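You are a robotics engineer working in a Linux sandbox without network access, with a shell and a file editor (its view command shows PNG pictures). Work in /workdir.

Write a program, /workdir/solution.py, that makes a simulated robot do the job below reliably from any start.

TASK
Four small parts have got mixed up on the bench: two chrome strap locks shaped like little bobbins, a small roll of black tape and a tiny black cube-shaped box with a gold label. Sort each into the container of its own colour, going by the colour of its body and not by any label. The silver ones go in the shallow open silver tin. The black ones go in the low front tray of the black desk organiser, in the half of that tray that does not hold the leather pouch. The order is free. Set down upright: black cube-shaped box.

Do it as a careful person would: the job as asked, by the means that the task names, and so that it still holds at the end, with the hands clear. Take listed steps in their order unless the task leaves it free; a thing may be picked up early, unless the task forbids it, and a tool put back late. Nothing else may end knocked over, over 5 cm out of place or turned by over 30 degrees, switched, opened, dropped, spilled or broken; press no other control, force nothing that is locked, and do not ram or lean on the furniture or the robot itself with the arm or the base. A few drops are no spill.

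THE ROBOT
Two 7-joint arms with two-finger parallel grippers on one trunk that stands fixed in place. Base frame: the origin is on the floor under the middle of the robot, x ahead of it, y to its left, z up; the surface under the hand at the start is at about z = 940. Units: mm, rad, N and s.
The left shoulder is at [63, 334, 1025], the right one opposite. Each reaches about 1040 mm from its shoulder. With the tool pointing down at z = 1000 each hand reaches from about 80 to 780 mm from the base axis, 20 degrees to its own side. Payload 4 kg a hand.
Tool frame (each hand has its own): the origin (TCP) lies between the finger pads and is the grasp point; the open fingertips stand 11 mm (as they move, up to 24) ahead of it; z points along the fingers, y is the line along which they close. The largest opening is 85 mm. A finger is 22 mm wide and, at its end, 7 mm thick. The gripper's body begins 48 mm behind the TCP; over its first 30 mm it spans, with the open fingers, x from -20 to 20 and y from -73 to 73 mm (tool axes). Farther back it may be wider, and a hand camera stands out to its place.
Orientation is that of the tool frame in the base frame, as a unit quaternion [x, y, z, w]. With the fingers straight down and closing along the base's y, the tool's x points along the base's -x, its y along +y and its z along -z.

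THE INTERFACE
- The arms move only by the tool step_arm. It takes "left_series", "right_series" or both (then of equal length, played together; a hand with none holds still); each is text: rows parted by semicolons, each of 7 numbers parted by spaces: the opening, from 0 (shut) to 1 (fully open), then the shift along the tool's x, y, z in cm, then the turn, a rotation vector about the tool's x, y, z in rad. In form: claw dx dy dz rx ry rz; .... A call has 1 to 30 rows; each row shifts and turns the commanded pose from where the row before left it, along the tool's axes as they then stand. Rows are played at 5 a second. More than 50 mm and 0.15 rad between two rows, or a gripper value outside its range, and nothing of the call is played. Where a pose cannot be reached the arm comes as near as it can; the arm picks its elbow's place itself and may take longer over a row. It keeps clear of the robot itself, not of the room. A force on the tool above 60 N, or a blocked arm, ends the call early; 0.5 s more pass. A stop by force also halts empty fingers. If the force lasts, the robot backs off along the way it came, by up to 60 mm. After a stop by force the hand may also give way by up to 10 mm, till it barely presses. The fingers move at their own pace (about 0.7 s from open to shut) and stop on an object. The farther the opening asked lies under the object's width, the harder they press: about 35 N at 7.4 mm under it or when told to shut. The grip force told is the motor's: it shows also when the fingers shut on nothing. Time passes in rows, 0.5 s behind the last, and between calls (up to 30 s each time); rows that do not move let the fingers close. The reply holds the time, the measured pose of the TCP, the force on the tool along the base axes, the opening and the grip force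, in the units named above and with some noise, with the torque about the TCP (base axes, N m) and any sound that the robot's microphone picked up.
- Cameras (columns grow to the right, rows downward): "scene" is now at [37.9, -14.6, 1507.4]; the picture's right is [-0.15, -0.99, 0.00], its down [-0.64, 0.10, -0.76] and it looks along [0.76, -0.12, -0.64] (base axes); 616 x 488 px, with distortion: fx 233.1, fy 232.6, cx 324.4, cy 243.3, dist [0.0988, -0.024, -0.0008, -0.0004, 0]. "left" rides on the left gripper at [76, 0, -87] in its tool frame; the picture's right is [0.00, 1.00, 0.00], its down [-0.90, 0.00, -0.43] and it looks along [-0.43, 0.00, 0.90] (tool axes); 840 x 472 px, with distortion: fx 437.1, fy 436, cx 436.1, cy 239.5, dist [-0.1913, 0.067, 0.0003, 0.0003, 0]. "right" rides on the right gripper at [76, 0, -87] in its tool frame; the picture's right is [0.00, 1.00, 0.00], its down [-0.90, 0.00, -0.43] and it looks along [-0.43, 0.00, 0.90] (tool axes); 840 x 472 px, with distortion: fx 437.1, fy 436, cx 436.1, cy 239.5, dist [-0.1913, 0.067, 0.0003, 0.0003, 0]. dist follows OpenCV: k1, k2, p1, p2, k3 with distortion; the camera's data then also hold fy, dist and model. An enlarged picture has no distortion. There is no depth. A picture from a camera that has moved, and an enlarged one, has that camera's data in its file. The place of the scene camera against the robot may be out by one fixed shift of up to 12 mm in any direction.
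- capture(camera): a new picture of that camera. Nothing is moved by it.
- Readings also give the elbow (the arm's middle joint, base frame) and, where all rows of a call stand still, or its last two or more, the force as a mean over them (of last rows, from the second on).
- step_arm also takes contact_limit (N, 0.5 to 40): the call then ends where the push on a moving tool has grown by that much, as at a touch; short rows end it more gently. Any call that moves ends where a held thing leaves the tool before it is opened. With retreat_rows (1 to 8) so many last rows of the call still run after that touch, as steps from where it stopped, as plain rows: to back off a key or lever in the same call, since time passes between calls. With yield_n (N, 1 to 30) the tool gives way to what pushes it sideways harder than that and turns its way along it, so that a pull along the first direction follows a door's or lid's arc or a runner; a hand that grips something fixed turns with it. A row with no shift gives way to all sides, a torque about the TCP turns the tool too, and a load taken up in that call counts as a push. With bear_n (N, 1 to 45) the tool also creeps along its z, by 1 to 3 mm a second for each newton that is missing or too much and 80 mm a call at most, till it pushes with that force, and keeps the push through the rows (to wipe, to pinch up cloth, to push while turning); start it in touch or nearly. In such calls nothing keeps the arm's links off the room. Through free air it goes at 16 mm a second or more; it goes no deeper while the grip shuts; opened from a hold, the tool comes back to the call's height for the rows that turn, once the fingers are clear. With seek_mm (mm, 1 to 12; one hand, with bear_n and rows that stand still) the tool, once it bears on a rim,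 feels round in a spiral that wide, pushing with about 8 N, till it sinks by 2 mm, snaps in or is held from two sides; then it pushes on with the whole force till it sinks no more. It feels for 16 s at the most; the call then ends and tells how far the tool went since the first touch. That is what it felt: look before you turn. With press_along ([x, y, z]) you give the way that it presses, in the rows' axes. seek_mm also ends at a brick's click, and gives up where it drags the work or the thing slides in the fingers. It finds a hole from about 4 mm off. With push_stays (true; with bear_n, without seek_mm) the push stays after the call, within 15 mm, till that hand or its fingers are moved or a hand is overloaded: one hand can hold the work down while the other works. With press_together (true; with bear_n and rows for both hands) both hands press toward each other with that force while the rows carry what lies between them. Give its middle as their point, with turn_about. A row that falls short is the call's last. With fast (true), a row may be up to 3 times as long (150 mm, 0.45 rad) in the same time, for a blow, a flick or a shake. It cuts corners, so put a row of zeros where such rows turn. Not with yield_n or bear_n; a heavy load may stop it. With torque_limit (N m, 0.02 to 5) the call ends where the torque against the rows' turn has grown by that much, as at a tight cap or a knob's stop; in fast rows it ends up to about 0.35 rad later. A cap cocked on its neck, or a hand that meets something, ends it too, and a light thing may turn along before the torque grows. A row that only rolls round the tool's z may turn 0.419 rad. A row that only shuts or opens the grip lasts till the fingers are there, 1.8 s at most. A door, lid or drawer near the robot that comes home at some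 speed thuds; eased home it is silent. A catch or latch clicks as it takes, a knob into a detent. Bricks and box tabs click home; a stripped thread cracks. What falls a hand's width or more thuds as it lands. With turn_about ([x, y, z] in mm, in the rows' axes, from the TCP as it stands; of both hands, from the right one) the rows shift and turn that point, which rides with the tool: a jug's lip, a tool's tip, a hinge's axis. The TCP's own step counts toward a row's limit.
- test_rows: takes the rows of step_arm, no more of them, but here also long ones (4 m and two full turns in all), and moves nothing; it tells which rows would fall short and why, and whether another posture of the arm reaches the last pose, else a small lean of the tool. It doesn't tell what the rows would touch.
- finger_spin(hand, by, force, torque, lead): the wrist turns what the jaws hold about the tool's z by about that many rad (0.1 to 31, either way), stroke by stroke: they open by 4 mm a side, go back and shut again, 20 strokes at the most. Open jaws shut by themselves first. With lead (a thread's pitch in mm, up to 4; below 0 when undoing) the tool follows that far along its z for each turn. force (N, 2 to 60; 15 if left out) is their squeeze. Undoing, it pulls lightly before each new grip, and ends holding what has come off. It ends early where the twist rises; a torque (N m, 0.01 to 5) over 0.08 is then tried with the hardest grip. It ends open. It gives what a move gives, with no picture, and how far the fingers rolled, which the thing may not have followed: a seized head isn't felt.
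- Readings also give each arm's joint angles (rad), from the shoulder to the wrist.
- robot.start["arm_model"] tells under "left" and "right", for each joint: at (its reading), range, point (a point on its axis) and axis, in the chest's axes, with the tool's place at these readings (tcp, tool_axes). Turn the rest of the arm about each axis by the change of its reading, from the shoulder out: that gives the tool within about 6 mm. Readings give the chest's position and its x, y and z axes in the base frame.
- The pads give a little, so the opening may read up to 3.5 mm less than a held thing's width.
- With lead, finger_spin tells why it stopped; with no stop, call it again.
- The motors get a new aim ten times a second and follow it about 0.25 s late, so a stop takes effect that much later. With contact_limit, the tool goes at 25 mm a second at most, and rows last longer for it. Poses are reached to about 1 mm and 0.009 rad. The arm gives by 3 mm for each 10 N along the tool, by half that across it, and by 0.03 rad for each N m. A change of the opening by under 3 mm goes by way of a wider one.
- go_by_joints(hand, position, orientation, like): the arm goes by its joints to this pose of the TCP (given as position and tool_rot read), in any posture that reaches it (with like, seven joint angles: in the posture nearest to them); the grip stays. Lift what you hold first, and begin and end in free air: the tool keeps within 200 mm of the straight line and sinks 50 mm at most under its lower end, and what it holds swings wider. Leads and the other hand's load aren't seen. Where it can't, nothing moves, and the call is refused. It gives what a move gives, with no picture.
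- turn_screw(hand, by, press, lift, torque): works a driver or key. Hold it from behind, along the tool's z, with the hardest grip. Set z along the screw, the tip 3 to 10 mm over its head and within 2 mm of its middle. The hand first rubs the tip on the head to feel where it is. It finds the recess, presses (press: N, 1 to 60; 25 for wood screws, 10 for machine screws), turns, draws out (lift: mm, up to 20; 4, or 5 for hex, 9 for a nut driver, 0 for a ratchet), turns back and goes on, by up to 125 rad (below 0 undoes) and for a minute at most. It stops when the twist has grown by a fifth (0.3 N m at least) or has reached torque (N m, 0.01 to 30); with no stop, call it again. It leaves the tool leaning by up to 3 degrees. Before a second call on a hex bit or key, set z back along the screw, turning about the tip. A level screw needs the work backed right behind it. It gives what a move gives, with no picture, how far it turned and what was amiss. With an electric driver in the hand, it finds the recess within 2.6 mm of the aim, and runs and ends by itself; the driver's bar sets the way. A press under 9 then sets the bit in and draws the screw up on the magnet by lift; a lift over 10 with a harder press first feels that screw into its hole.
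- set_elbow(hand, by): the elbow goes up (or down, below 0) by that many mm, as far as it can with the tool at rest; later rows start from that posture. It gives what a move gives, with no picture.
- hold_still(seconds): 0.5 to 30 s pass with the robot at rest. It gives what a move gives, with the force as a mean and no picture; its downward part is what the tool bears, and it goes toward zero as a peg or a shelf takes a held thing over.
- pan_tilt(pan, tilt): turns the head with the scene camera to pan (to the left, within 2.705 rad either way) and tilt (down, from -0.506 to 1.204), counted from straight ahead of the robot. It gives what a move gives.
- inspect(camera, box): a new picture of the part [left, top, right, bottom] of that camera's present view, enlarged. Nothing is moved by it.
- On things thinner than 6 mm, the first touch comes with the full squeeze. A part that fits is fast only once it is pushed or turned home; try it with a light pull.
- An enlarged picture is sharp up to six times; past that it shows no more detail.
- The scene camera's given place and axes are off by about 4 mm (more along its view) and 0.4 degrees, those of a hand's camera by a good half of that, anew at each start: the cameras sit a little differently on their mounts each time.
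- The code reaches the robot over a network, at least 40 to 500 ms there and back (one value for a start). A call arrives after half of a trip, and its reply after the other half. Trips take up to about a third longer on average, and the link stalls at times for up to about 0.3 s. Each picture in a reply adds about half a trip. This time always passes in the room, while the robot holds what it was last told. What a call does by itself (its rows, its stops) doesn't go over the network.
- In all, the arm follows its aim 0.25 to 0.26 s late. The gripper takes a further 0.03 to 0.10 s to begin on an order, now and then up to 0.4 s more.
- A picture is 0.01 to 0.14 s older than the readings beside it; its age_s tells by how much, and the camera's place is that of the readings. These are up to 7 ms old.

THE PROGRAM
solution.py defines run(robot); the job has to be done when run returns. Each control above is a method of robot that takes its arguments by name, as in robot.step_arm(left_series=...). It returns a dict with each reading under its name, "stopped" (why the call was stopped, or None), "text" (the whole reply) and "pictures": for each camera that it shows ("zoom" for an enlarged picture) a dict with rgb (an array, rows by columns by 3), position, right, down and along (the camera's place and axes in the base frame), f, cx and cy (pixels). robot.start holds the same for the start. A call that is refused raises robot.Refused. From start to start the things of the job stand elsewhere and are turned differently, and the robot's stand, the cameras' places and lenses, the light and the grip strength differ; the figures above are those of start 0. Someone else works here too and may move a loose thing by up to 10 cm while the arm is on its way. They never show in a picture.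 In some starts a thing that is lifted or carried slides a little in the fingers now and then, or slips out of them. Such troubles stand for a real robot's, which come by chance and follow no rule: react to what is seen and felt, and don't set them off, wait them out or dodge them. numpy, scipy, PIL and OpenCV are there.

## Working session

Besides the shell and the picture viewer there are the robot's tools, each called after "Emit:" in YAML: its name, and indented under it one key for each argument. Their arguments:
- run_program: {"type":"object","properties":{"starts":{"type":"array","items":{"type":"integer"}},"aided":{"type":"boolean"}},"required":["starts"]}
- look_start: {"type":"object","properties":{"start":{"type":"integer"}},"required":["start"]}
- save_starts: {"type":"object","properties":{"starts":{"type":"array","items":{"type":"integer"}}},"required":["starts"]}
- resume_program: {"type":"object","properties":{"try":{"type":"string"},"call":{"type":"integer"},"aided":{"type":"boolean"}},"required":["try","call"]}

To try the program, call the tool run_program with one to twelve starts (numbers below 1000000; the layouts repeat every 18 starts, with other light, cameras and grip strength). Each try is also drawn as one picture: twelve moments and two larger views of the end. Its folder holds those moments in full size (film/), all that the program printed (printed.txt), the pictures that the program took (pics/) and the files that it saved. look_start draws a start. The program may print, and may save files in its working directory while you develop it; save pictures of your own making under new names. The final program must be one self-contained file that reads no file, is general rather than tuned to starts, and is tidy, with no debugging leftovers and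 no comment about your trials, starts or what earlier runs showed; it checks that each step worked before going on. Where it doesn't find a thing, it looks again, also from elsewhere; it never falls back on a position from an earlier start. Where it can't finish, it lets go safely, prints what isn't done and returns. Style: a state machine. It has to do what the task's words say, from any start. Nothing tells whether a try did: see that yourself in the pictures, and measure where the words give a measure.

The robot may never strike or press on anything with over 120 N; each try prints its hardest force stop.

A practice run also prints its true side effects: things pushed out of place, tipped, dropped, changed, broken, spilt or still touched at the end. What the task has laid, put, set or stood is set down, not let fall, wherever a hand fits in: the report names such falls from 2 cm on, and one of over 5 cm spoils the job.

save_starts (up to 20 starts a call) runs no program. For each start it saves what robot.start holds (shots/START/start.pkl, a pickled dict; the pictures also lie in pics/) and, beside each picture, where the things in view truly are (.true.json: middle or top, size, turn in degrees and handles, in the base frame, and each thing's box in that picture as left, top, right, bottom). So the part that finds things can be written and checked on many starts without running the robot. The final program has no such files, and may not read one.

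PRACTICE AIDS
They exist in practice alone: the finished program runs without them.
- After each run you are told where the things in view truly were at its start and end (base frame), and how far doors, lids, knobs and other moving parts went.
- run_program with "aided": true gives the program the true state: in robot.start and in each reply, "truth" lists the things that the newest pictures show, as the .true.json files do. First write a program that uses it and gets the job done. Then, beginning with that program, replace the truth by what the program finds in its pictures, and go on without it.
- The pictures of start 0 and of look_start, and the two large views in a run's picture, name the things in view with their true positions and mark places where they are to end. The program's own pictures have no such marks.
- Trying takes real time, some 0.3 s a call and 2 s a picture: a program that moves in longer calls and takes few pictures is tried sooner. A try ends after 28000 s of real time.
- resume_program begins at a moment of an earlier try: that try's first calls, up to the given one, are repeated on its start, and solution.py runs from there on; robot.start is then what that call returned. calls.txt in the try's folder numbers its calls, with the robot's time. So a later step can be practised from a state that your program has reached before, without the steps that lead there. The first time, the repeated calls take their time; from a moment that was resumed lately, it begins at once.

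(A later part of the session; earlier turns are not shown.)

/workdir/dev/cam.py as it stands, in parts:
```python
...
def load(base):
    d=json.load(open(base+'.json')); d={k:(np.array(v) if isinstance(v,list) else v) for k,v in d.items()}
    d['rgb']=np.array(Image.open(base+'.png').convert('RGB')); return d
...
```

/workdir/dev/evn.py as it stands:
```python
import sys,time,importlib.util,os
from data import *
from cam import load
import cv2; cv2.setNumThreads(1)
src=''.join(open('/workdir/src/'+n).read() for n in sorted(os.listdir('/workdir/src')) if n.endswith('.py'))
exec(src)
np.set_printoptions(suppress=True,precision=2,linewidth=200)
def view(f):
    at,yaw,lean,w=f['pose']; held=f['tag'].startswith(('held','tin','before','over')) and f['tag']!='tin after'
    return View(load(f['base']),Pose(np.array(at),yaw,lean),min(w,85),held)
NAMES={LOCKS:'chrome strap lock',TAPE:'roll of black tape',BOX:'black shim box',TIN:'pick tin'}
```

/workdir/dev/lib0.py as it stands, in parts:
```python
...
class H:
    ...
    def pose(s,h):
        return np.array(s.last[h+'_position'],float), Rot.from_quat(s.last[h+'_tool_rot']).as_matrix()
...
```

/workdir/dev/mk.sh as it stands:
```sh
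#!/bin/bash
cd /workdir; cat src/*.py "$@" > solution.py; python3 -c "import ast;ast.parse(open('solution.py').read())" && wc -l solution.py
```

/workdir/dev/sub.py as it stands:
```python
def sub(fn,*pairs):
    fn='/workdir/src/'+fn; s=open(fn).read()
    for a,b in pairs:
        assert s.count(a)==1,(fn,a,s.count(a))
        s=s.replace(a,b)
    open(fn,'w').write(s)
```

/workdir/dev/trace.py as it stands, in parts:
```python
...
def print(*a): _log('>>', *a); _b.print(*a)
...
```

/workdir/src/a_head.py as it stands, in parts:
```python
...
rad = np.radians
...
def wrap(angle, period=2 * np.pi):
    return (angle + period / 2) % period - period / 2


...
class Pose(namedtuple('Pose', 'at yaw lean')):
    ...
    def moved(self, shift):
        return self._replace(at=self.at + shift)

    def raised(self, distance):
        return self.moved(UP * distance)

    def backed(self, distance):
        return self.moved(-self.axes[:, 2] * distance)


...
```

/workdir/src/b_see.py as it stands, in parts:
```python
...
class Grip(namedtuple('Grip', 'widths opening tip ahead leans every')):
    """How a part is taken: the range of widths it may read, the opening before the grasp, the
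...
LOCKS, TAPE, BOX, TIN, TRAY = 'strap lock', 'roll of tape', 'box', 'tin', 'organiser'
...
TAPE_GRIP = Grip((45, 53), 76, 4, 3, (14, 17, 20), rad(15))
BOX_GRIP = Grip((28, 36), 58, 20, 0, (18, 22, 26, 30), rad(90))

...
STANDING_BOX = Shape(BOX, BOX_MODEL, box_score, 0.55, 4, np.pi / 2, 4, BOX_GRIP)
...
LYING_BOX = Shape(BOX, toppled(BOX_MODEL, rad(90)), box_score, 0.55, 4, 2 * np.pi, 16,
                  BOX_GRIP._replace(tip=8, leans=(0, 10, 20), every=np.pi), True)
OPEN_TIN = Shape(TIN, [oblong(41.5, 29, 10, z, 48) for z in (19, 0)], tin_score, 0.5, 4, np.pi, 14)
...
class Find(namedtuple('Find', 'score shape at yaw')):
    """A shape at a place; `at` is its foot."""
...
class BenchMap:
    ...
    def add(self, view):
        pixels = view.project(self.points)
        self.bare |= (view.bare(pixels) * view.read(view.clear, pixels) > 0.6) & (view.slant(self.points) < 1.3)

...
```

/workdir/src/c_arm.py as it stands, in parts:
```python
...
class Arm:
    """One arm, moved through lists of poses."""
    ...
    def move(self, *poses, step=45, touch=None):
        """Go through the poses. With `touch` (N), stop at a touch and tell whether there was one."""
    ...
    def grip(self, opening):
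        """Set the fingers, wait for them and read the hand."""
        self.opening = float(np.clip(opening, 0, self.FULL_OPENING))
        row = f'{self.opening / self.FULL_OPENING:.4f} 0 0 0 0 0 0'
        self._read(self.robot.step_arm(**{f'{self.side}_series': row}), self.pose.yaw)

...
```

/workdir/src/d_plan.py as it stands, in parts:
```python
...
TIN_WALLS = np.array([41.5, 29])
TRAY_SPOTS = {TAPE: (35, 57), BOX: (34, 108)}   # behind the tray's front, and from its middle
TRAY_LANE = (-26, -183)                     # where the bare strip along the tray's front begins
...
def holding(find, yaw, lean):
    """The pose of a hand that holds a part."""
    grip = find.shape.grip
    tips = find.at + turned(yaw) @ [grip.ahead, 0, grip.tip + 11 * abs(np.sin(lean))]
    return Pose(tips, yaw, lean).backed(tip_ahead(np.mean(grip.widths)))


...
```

Emit:
resume_program:
  try: "010_start3"
  call: 69
  aided: true

```text
start 3: the program ran to its end; ended at 159 s after 21 calls; force stops 0; side effects: shim box tipped; nut shim tipped; shim box lid was pushed out of place; shim box lid came off; shim box lid is still touched; picture: runs/016_start3/film.png
truly, at the start (base frame, mm): chrome strap lock middle [540.0, -88.0, 952.0], turned 22.0 degrees; pick tin middle [643.0, -93.0, 950.0], turned -10.0 degrees; chrome strap lock middle [299.0, -390.0, 952.0], turned 159.0 degrees; roll of black tape middle [377.0, -339.0, 949.0], turned -17.0 degrees; organiser front tray top [766.0, 210.0, 944.0], turned 0.0 degrees; black shim box middle [470.0, -270.0, 959.0], turned 0.0 degrees; tremolo arm middle [506.0, 122.0, 1040.0], turned to 0.1 degrees (shut 0.0, open -100.0); first string fine tuner middle [431.0, 81.0, 1011.0], turned to -0.0 degrees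 (shut -900.0, open 900.0); second string fine tuner middle [420.0, 82.0, 1010.0], turned to -0.0 degrees (shut -900.0, open 900.0); third string fine tuner middle [410.0, 84.0, 1010.0], turned to -0.0 degrees (shut -900.0, open 900.0); fourth string fine tuner middle [399.0, 85.0, 1010.0], turned to -0.0 degrees (shut -900.0, open 900.0); guitar tone knob middle [519.0, 68.0, 1004.0], turned to 300.0 degrees (shut 0.0, open 300.0); fifth string fine tuner middle [389.0, 86.0, 1010.0], turned to -0.0 degrees (shut -900.0, open 900.0); guitar volume knob middle [485.0, 114.0, 1009.0], turned to 0.0 degrees (shut 0.0, open 300.0); sixth string fine tuner middle [378.0, 87.0, 1010.0], turned to -0.0 degrees (shut -900.0, open 900.0); seventh string fine tuner middle [368.0, 88.0, 1011.0], turned to -0.0 degrees (shut -900.0, open 900.0)
truly, at the end (base frame, mm): chrome strap lock middle [659.0, -98.0, 956.0], turned 53.0 degrees; pick tin middle [643.0, -93.0, 950.0], turned -10.0 degrees; chrome strap lock middle [624.0, -94.0, 956.0], turned 175.0 degrees; organiser front tray top [766.0, 210.0, 944.0], turned 0.0 degrees; black shim box middle [426.0, -108.0, 956.0], turned 174.0 degrees; black shim box lid middle [448.0, -110.0, 1028.0], turned 0.0 degrees; brass nut shim middle [420.0, -111.0, 942.0], turned -180.0 degrees; ribbed cream cloth middle [399.0, -22.0, 949.0], its own corners [[340.0, 20.0, 956.0], [478.0, -14.0, 947.0], [456.0, -76.0, 945.0], [320.0, -25.0, 946.0]], 92% lying open; purple block battery middle [530.0, -170.0, 948.0], turned 20.0 degrees; strap button screw middle [393.0, 6.0, 965.0], turned to 0.0 degrees (shut 0.0, open 720.0); strap button middle [393.0, 8.0, 966.0], turned to -0.0 degrees (shut 0.0, open 360.0); guitar tone knob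 middle [519.0, 68.0, 1004.0], turned to 300.0 degrees (shut 0.0, open 300.0); pale green cloth middle [292.0, -9.0, 949.0], its own corners [[304.0, 29.0, 945.0], [340.0, -2.0, 965.0], [284.0, -60.0, 943.0], [240.0, -14.0, 946.0]], 98% lying open; scrap of clear film middle [553.0, 36.0, 945.0], turned 20.0 degrees; seventh string fine tuner middle [368.0, 88.0, 1011.0], turned to -0.0 degrees (shut -900.0, open 900.0); floating bridge middle [401.0, 107.0, 1002.0], turned to 0.0 degrees (shut 0.0, open 11.0)
truly, parts that move: tremolo arm turns from 0 (shut) to -100 (open) degrees: 0.1 at the start, 0.1 to 0.1 on the way, 0.1 at the end; first string fine tuner turns from -900 (shut) to 900 (open) degrees: -0 at the start, -0 to -0 on the way, -0 at the end; second string fine tuner turns from -900 (shut) to 900 (open) degrees: -0 at the start, -0 to -0 on the way, -0 at the end; third string fine tuner turns from -900 (shut) to 900 (open) degrees: -0 at the start, -0 to -0 on the way, -0 at the end; fourth string fine tuner turns from -900 (shut) to 900 (open) degrees: -0 at the start, -0 to -0 on the way, -0 at the end; guitar tone knob turns from 0 (shut) to 300 (open) degrees: 300 at the start, 300 to 300 on the way, 300 at the end; fifth string fine tuner turns from -900 (shut) to 900 (open) degrees: -0 at the start, -0 to -0 on the way, -0 at the end; guitar volume knob turns from 0 (shut) to 300 (open) degrees: 0 at the start, 0 to 0 on the way, 0 at the end
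gripped 143.7 [  9.   0. -28.   0.   0.  22.] 0 0 32.1 27.5 None
lifted 145.8 [  9.   0. -30.   0.   0.  22.] 1 1 32.1 27.8 None
carry0 147.6 [ 10.  -0. -34.   1.   0.  22.] 3 3 32.1 28.2 None
carry2 151.5 [  4.  -0. -46.   6.   1.  34.] 18 0 32.1 27.4 None
carry6 158.5 [-12.   2. -84.  22.  -2.  72.] 90 2 32.1 26.7 None
end 158.5
```

```bash
cd /workdir; cat > dev/exp3.py <<'E'

import builtins
CONFIGS = [(3, 18, 0), (3, 20, 3), (6, 18, 0), (6, 18, 3), (9, 18, 0), (12, 18, 0), (15, 18, 0)]
def run(robot):
    P = builtins.print
    last = {}
    r0 = Arm._read
    def rd(s, reply, y):
        r0(s, reply, y); last['r'] = reply
    Arm._read = rd
    L = Arm(robot, 'left', None, None)
    L.grip(58)
    L.move(L.pose.backed(30), step=15)
    for tip, lean, ahead in CONFIGS:
        T = {t['name']: t for t in robot.capture(camera='left')['truth']}
        c = np.array(T['black shim box']['centre']); c[2] = 940
        shape = STANDING_BOX._replace(grip=BOX_GRIP._replace(tip=tip, ahead=ahead))
        g = holding(Find(1, shape, c, 0.), rad(wrap(T['black shim box']['yaw'], 90)), rad(lean))
        L.opening = 58
        L.move(g.backed(50), step=15); L.move(g, step=5, touch=6); L.grip(21)
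        robot.capture(camera='left')
        old = [None]
        def snap(tag):
            T = {t['name']: t for t in last['r']['truth']}
            b, l = (T.get(n) for n in ('black shim box', 'black shim box lid'))
            rel = np.r_[np.array(b['centre']) - L.pose.at, np.array(l['centre']) - b['centre'] if l else [0, 0, 22]]
            if old[0] is None or abs(rel - old[0]).max() > 1.6:
                P(tag, last['r']['time'], rel.round(), b['tilt'], l and l['tilt'], L.width, last['r']['left_gripper_force'], last['r']['stopped']); old[0] = rel
            return abs(rel[5]) > 25 or not L.holds
        snap(f'gripped {tip} {lean} {ahead}')
        p = g._replace(at=np.array([420, -230, g.at[2] + 58]), yaw=0.)
        L.move(L.pose.backed(20), p, step=15); snap('lifted')
        for k, d in enumerate([(0,110),(160,110),(0,110),(0,0)] * 4):
            try:
                L.move(p.moved(np.array([*d, 0])), step=30)
            except Setback as e: P(e)
            if snap(f'carry{k}'): return
        L.move(p.raised(-40), step=10); L.move(p.raised(-66), step=2, touch=3); L.grip(45); L.move(L.pose.backed(50), step=15)
    P('end', last['r']['time'])
E
dev/mk.sh dev/exp3.py
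```

```text
1263 solution.py
```

Emit:
resume_program:
  try: "010_start3"
  call: 69
  aided: true

```text
start 3: the program ran to its end; ended at 420 s after 184 calls; force stops 0; side effects: none; picture: runs/017_start3/film.png
truly, at the start (base frame, mm): chrome strap lock middle [540.0, -88.0, 952.0], turned 22.0 degrees; pick tin middle [643.0, -93.0, 950.0], turned -10.0 degrees; chrome strap lock middle [299.0, -390.0, 952.0], turned 159.0 degrees; roll of black tape middle [377.0, -339.0, 949.0], turned -17.0 degrees; organiser front tray top [766.0, 210.0, 944.0], turned 0.0 degrees; black shim box middle [470.0, -270.0, 959.0], turned 0.0 degrees; tremolo arm middle [506.0, 122.0, 1040.0], turned to 0.1 degrees (shut 0.0, open -100.0); first string fine tuner middle [431.0, 81.0, 1011.0], turned to -0.0 degrees (shut -900.0, open 900.0); second string fine tuner middle [420.0, 82.0, 1010.0], turned to -0.0 degrees (shut -900.0, open 900.0); third string fine tuner middle [410.0, 84.0, 1010.0], turned to -0.0 degrees (shut -900.0, open 900.0); fourth string fine tuner middle [399.0, 85.0, 1010.0], turned to -0.0 degrees (shut -900.0, open 900.0); guitar tone knob middle [519.0, 68.0, 1004.0], turned to 300.0 degrees (shut 0.0, open 300.0); fifth string fine tuner middle [389.0, 86.0, 1010.0], turned to -0.0 degrees (shut -900.0, open 900.0); guitar volume knob middle [485.0, 114.0, 1009.0], turned to 0.0 degrees (shut 0.0, open 300.0); sixth string fine tuner middle [378.0, 87.0, 1010.0], turned to -0.0 degrees (shut -900.0, open 900.0); seventh string fine tuner middle [368.0, 88.0, 1011.0], turned to -0.0 degrees (shut -900.0, open 900.0)
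truly, at the end (base frame, mm): pick tin middle [643.0, -93.0, 950.0], turned -10.0 degrees; black shim box middle [428.0, -230.0, 959.0], turned 0.0 degrees; black shim box lid middle [428.0, -230.0, 980.0], turned 0.0 degrees; purple block battery middle [530.0, -170.0, 948.0], turned 20.0 degrees; tuner input socket middle [588.0, -270.0, 958.0], turned to 0.0 degrees (shut 0.0, open 360.0); red lead plug middle [530.0, -358.0, 947.0], turned 0.0 degrees; ribbed cream cloth middle [399.0, -22.0, 949.0], its own corners [[340.0, 20.0, 956.0], [478.0, -14.0, 947.0], [456.0, -76.0, 945.0], [320.0, -25.0, 946.0]], 92% lying open; strap button middle [393.0, 8.0, 966.0], turned to -0.0 degrees (shut 0.0, open 360.0); blue bench tuner middle [648.0, -235.0, 958.0], turned -90.0 degrees; pale green cloth middle [292.0, -9.0, 949.0], its own corners [[304.0, 29.0, 945.0], [340.0, -2.0, 965.0], [284.0, -60.0, 943.0], [240.0, -14.0, 946.0]], 98% lying open; scrap of clear film middle [553.0, 36.0, 945.0], turned 20.0 degrees; seventh string fine tuner middle [368.0, 88.0, 1011.0], turned to -0.0 degrees (shut -900.0, open 900.0); floating bridge middle [401.0, 107.0, 1002.0], turned to 0.0 degrees (shut 0.0, open 11.0); guitar lead middle [600.0, -668.0, 959.0]; black pliers middle [695.0, 106.0, 945.0], turned -90.0 degrees
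truly, parts that move: tremolo arm turns from 0 (shut) to -100 (open) degrees: 0.1 at the start, 0.1 to 0.1 on the way, 0.1 at the end; first string fine tuner turns from -900 (shut) to 900 (open) degrees: -0 at the start, -0 to -0 on the way, -0 at the end; second string fine tuner turns from -900 (shut) to 900 (open) degrees: -0 at the start, -0 to -0 on the way, -0 at the end; third string fine tuner turns from -900 (shut) to 900 (open) degrees: -0 at the start, -0 to -0 on the way, -0 at the end; fourth string fine tuner turns from -900 (shut) to 900 (open) degrees: -0 at the start, -0 to -0 on the way, -0 at the end; guitar tone knob turns from 0 (shut) to 300 (open) degrees: 300 at the start, 300 to 300 on the way, 300 at the end; fifth string fine tuner turns from -900 (shut) to 900 (open) degrees: -0 at the start, -0 to -0 on the way, -0 at the end; guitar volume knob turns from 0 (shut) to 300 (open) degrees: 0 at the start, 0 to 0 on the way, 0 at the end
gripped 3 18 0 144.9 [  7.   0. -11.   0.   0.  21.] 0 0 31.9 26.9 None
gripped 3 20 3 184.4 [ 4.  0. -9.  0.  0. 21.] 0 0 32.2 28.0 None
gripped 6 18 0 225.0 [  8.   0. -13.   0.   0.  22.] 0 0 32.1 28.1 None
gripped 6 18 3 264.6 [  5.   0. -13.   0.   0.  22.] 0 0 32.1 27.8 None
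gripped 9 18 0 305.1 [  9.   0. -17.   0.   0.  21.] 0 0 32.1 27.7 None
gripped 12 18 0 344.5 [  6.   0. -20.   0.   0.  22.] 0 0 31.6 27.5 None
gripped 15 18 0 385.0 [  6.  -0. -20.   0.   0.  22.] 0 0 32.2 27.6 None
end 419.9
```

```bash
cd /workdir; python3 - <<'E'
import json,glob
seen=set()
for f in sorted(glob.glob('shots/3/pics/*.true.json'))+sorted(glob.glob('shots/0/pics/*.true.json')):
    d=json.load(open(f))
    it = d if isinstance(d,list) else d.get('things',d)
    for t in it:
        if any(k in t['name'] for k in ('organiser','pouch','tray')) and (f[:8],t['name']) not in seen: seen.add((f[:8],t['name'])); print(f[:8],t)
from PIL import Image
import os
fs=sorted(glob.glob('runs/010_start5/pics/*_left.png')); print([os.path.basename(f) for f in fs])
W=Image.new('RGB',(840,944))
for i,f in enumerate((fs[2],fs[-1])):
    W.paste(Image.open(f).point(lambda v:255*(v/255)**0.5),(0,472*i))
W.save('/tmp/a.png')
E
```

```text
shots/3/ {'name': 'organiser front tray', 'top': [766.0, 210.0, 944.0], 'size': [56.0, 130.0], 'yaw': 0.0}
shots/0/ {'name': 'organiser front tray', 'top': [766.0, 260.0, 944.0], 'size': [56.0, 130.0], 'yaw': 0.0}
['000_left.png', '002_left.png', '005_left.png', '064_left.png', '066_left.png', '079_left.png', '082_left.png', '084_left.png', '096_left.png']
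```

View /tmp/a.png

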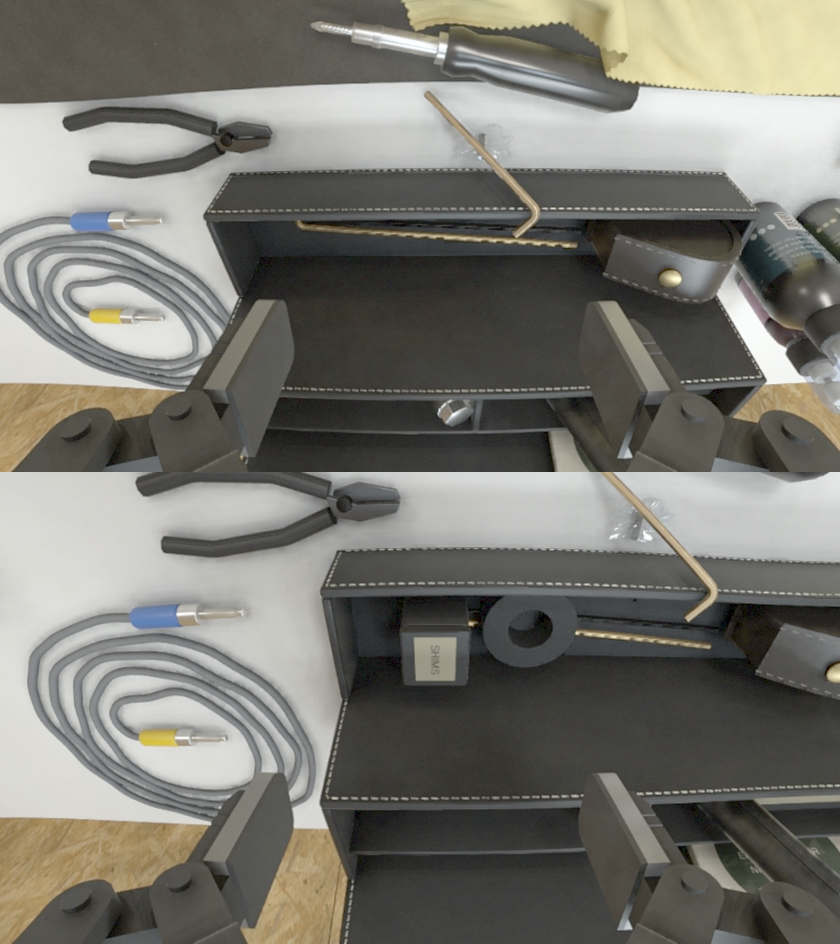

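```bash
cd /workdir; grep " 145.4 s" runs/010_start8/calls.txt; sed -i 's/^CONFIGS = .*/CONFIGS = [(7, 14, 3), (7, 22, 3), (7, 30, 3), (12, 26, 3), (15, 26, 3), (17, 18, 3), (20, 18, 0), (20, 22, 0)]/' dev/exp3.py; dev/mk.sh dev/exp3.py
```

```text
69 145.4 s step_arm
1263 solution.py
```

Emit:
resume_program:
  try: "010_start8"
  call: 69
  aided: true

```text
start 8: the program ran to its end; ended at 536 s after 210 calls; force stops 0; side effects: none; picture: runs/018_start8/film.png
truly, at the start (base frame, mm): chrome strap lock middle [388.0, -70.0, 952.0], turned -158.0 degrees; pick tin middle [570.0, -40.0, 950.0], turned 90.0 degrees; chrome strap lock middle [383.0, -267.0, 952.0], turned -19.0 degrees; roll of black tape middle [186.0, -184.0, 949.0], turned -85.0 degrees; organiser front tray top [716.0, 260.0, 944.0], turned 0.0 degrees; black shim box middle [420.0, -220.0, 959.0], turned 0.0 degrees; first string fine tuner middle [381.0, 131.0, 1011.0], turned to -0.0 degrees (shut -900.0, open 900.0); second string fine tuner middle [370.0, 132.0, 1010.0], turned to -0.0 degrees (shut -900.0, open 900.0); third string fine tuner middle [360.0, 134.0, 1010.0], turned to -0.0 degrees (shut -900.0, open 900.0); fourth string fine tuner middle [349.0, 135.0, 1010.0], turned to -0.0 degrees (shut -900.0, open 900.0); fifth string fine tuner middle [339.0, 136.0, 1010.0], turned to -0.0 degrees (shut -900.0, open 900.0); sixth string fine tuner middle [328.0, 137.0, 1010.0], turned to -0.0 degrees (shut -900.0, open 900.0); seventh string fine tuner middle [318.0, 138.0, 1011.0], turned to -0.0 degrees (shut -900.0, open 900.0); tremolo arm middle [456.0, 172.0, 1040.0], turned to 0.1 degrees (shut 0.0, open -100.0); floating bridge middle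 [351.0, 157.0, 1002.0], turned to 0.0 degrees (shut 0.0, open 11.0); guitar tone knob middle [469.0, 118.0, 1004.0], turned to 300.0 degrees (shut 0.0, open 300.0)
truly, at the end (base frame, mm): chrome strap lock middle [570.0, -21.0, 956.0], turned -169.0 degrees; pick tin middle [570.0, -40.0, 950.0], turned 90.0 degrees; chrome strap lock middle [570.0, -58.0, 956.0], turned -17.0 degrees; black shim box middle [429.0, -231.0, 959.0], turned 0.0 degrees; black shim box lid middle [429.0, -231.0, 980.0], turned 0.0 degrees; red lead plug middle [480.0, -308.0, 947.0], turned 0.0 degrees; tuner input socket middle [538.0, -220.0, 958.0], turned to 0.0 degrees (shut 0.0, open 360.0); purple block battery middle [480.0, -120.0, 948.0], turned 20.0 degrees; tuner power key middle [577.0, -229.0, 977.0], slid to -0.0 (shut 0.0, open 2.0); blue bench tuner middle [598.0, -185.0, 958.0], turned -90.0 degrees; tuner battery lid middle [635.0, -185.0, 978.0], turned to -0.0 degrees (shut 0.0, open 110.0); ribbed cream cloth middle [349.0, 28.0, 949.0], its own corners [[290.0, 70.0, 956.0], [428.0, 36.0, 947.0], [406.0, -26.0, 945.0], [270.0, 25.0, 946.0]], 92% lying open; strap button middle [343.0, 58.0, 966.0], turned to -0.0 degrees (shut 0.0, open 360.0); pale green cloth middle [242.0, 41.0, 949.0], its own corners [[254.0, 79.0, 945.0], [290.0, 48.0, 965.0], [234.0, -10.0, 943.0], [190.0, 36.0, 946.0]], 98% lying open; guitar lead middle [550.0, -618.0, 959.0]; red pick middle [769.0, -252.0, 941.0], turned 0.0 degrees
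truly, parts that move: first string fine tuner turns from -900 (shut) to 900 (open) degrees: -0 at the start, -0 to -0 on the way, -0 at the end; second string fine tuner turns from -900 (shut) to 900 (open) degrees: -0 at the start, -0 to -0 on the way, -0 at the end; third string fine tuner turns from -900 (shut) to 900 (open) degrees: -0 at the start, -0 to -0 on the way, -0 at the end; fourth string fine tuner turns from -900 (shut) to 900 (open) degrees: -0 at the start, -0 to -0 on the way, -0 at the end; fifth string fine tuner turns from -900 (shut) to 900 (open) degrees: -0 at the start, -0 to -0 on the way, -0 at the end; sixth string fine tuner turns from -900 (shut) to 900 (open) degrees: -0 at the start, -0 to -0 on the way, -0 at the end; seventh string fine tuner turns from -900 (shut) to 900 (open) degrees: -0 at the start, -0 to -0 on the way, -0 at the end; tremolo arm turns from 0 (shut) to -100 (open) degrees: 0.1 at the start, 0.1 to 0.1 on the way, 0.1 at the end
gripped 7 14 3 154.0 [  2.   0. -14.   0.   0.  22.] 0 0 31.8 30.8 None
gripped 7 22 3 200.8 [  7.   0. -14.   0.   0.  22.] 0 0 32.1 32.2 None
gripped 7 30 3 251.6 [  8.   0. -14.   0.   0.  21.] 0 0 32.2 32.3 None
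gripped 12 26 3 303.1 [  7.  -0. -19.   0.   0.  22.] 0 0 31.8 32.0 None
gripped 15 26 3 352.5 [  8.  -0. -23.   0.   0.  21.] 0 0 32.1 32.1 None
gripped 17 18 3 399.6 [  4.   0. -25.   0.   0.  21.] 0 0 31.6 31.8 None
gripped 20 18 0 446.3 [  7.  -0. -26.   0.   0.  22.] 0 0 32.0 32.0 None
gripped 20 22 0 495.2 [  9.  -0. -26.   0.   0.  22.] 0 0 31.9 31.9 None
end 536.0
```

```bash
cd /workdir/dev; python3 - <<'E'
from sub import sub
sub('b_see.py',("BOX_GRIP = Grip((28, 36), 58, 20, 0, (18, 22, 26, 30), rad(90))","BOX_GRIP = Grip((28, 36), 58, 7, 3, (14, 18, 22, 26, 30), rad(90))"),
 ("BOX_GRIP._replace(tip=8, leans=(0, 10, 20), every=np.pi)","BOX_GRIP._replace(ahead=0, leans=(0, 10, 20), every=np.pi)"))
sub('d_plan.py',("{TAPE: (35, 57), BOX: (34, 108)}","{TAPE: (35, 47), BOX: (39, 103)}"))
E
cat pl.py; cat pl2.py; ls /tmp/scene*.pkl | wc -l
```

```text
from evn import *
import pickle
class R:
    class Refused(Exception): pass
def mk(s):
    rb=R(); rb.start=pickle.load(open(f'/workdir/shots/{s%18}/start.pkl','rb')); J=Job(rb); sc=J.scene
    bare,P,tin,tray=pickle.load(open(f'/tmp/scene{s}.pkl','rb')); sc.map.bare=bare
    for p,(at,yaw) in zip(sc.parts,P): p.find=Find(1,ON_BENCH[p.kind][0],at,yaw)
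    sc.tin=Find(1,OPEN_TIN,*tin); sc.tray=Find(1,FRONT_TRAY,*tray); sc.free_side=-1
    return J,sc
if __name__=='__main__':
    ims=[]
    for s in (0,11,13,14):
        J,sc=mk(s); im=np.dstack([sc.map.bare*255]*3).astype(np.uint8)
        for p in sc.parts:
            c=((p.find.at[:2]-[100,-640])/4).astype(int); cv2.circle(im,(int(c[1]),int(c[0])),2,(0,0,255),-1)
        ims.append(cv2.resize(im[::-1,::-1],None,fx=2,fy=2,interpolation=0))
        for p in sc.parts[:2]:
            room=sc.room(p); print(s,p.find.at)
            for lean in (0,8,16,24,32,40):
                g=sorted((round(c,2),round(np.degrees(q.yaw))) for c,q in sc._grasps(J.right,p.find,lean,room))
                r=sorted((round(c,2),round(np.degrees(q.yaw))) for c,q,_ in sc._releases(J.right,TIN,sc._spots(p,p.find),lean,room))
                print('   ',lean,[(float(a),b) for a,b in g[:3]],[(float(a),b) for a,b in r[:3]])
    cv2.imwrite('/tmp/a.png',np.vstack([np.hstack(ims[:2]),np.hstack(ims[2:])]))
from pl import *
from multiprocessing import Pool
def job(s):
    J,sc=mk(s); o=f'{s:2d}'; t0=time.time()
    for p in sc.parts:
        t=sc.plan(p)
        if not t: o+=' | NONE'; continue
        rt=sc.route(t,t.lifted,sc.room(p))
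        o+=f" | {t.arm.side[0]} {str(t.goal)[:3]} y{np.degrees(t.grasp.yaw):.0f}>{np.degrees(t.release.yaw):.0f} l{np.degrees(t.grasp.lean):.0f}"
        if t.goal==TIN: o+=f" p{sc._pinch(t.target,t.release.yaw):.1f}"
        else: o+=f" v{rt[0].at[:2].round()}"
        p.find=t.target; p.done=True
    return o+f' {time.time()-t0:.1f}s'
if __name__=='__main__':
    J,sc=mk(0); print([J.right.reaches(p) for p in sum(J.BENCH_LOOKOUTS,())],[J.left.reaches(p) for p in J.TRAY_LOOKOUTS])
    for o in Pool(2).map(job,range(18)): print(o)
20
```

```bash
cd /workdir/dev; python3 pl2.py; cd ..; dev/mk.sh dev/trace.py
```

```text
[True, True, True, True, True, True, True, True, True] [True, True, True]
 0 | r tin y0>0 l8 p0.0 | r tin y0>0 l0 p0.0 | l org y0>-0 l14 v[621. -52.] | l org y0>-0 l14 v[697.  10.] 1.7s
 1 | r tin y-15>-15 l0 p0.1 | r tin y-15>-15 l0 p0.1 | l org y0>-0 l14 v[443. -95.] | l org y0>-0 l18 v[642. -82.] 1.7s
 2 | r tin y0>0 l8 p0.1 | r tin y-60>0 l16 p0.1 | l org y0>-0 l14 v[599. -79.] | l org y0>-0 l22 v[690. -40.] 0.9s
 3 | r tin y-45>-15 l0 p0.1 | r tin y-30>-15 l8 p0.1 | l org y-45>0 l14 v[ 494. -109.] | l org y0>0 l22 v[490. -81.] 1.2s
 4 | r tin y-30>-30 l0 p0.0 | r tin y-30>-30 l0 p0.0 | l org y30>0 l14 v[568. -89.] | l org y0>0 l18 v[ 404. -160.] 1.2s
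 5 | r tin y-15>0 l0 p0.0 | r tin y0>0 l8 p0.0 | l org y0>-0 l14 v[471. -34.] | l org y0>-0 l14 v[645.  10.] 1.1s
 6 | r tin y0>0 l16 p0.5 | r tin y0>0 l16 p0.5 | l org y60>-0 l17 v[617. -42.] | l org y1>-0 l22 v[537. -71.] 0.9s
 7 | r tin y-75>-75 l0 p0.0 | r tin y-75>-75 l0 p0.0 | l org y15>1 l14 v[ 498. -106.] | l org y0>1 l22 v[691. -79.] 1.5s
 8 | r tin y-90>-90 l0 p0.0 | r tin y-90>-90 l0 p0.0 | l org y0>0 l14 v[ 412. -131.] | l org y0>0 l14 v[ 408. -109.] 1.6s
 9 | r tin y15>30 l0 p0.0 | r tin y-150>-150 l0 p0.0 | l org y0>-0 l14 v[547. -44.] | l org y1>-0 l14 v[650.  11.] 1.8s
10 | r tin y-75>15 l16 p0.6 | r tin y15>15 l16 p0.6 | l org y0>0 l14 v[501.  -7.] | l org y0>0 l14 v[698.  99.] 1.0s
11 | r tin y-30>-30 l8 p0.5 | r tin y-30>-30 l8 p0.5 | l org y30>-0 l14 v[514. -49.] | l org y0>-0 l14 v[ 458. -109.] 1.4s
12 | r tin y-15>0 l8 p0.2 | r tin y0>0 l16 p0.2 | l org y15>0 l17 v[636. -15.] | l org y0>0 l22 v[540. -71.] 1.1s
13 | r tin y0>-15 l16 p0.4 | r tin y-285>0 l16 p0.6 | l org y0>1 l14 v[542.  10.] | l org y0>1 l14 v[698.  99.] 1.3s
14 | r tin y-150>-180 l0 p-0.0 | r tin y0>0 l8 p-0.0 | l org y0>0 l14 v[567. -49.] | l org y0>0 l14 v[ 455. -111.] 1.1s
15 | r tin y-30>-30 l24 p0.7 | r tin y-15>-15 l24 p0.7 | l org y-45>0 l20 v[581. -80.] | l org y0>0 l30 v[ 489. -204.] 0.6s
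16 | r tin y-30>0 l24 p0.6 | r tin y-15>0 l24 p0.6 | l org y0>0 l20 v[633. -55.] | l org y0>0 l22 v[741.  11.] 0.8s
17 | r tin y-30>-30 l8 p0.1 | r tin y-30>-30 l8 p0.1 | l org y0>0 l14 v[555. -20.] | l org y0>0 l14 v[ 458. -109.] 1.1s
1269 solution.py
```

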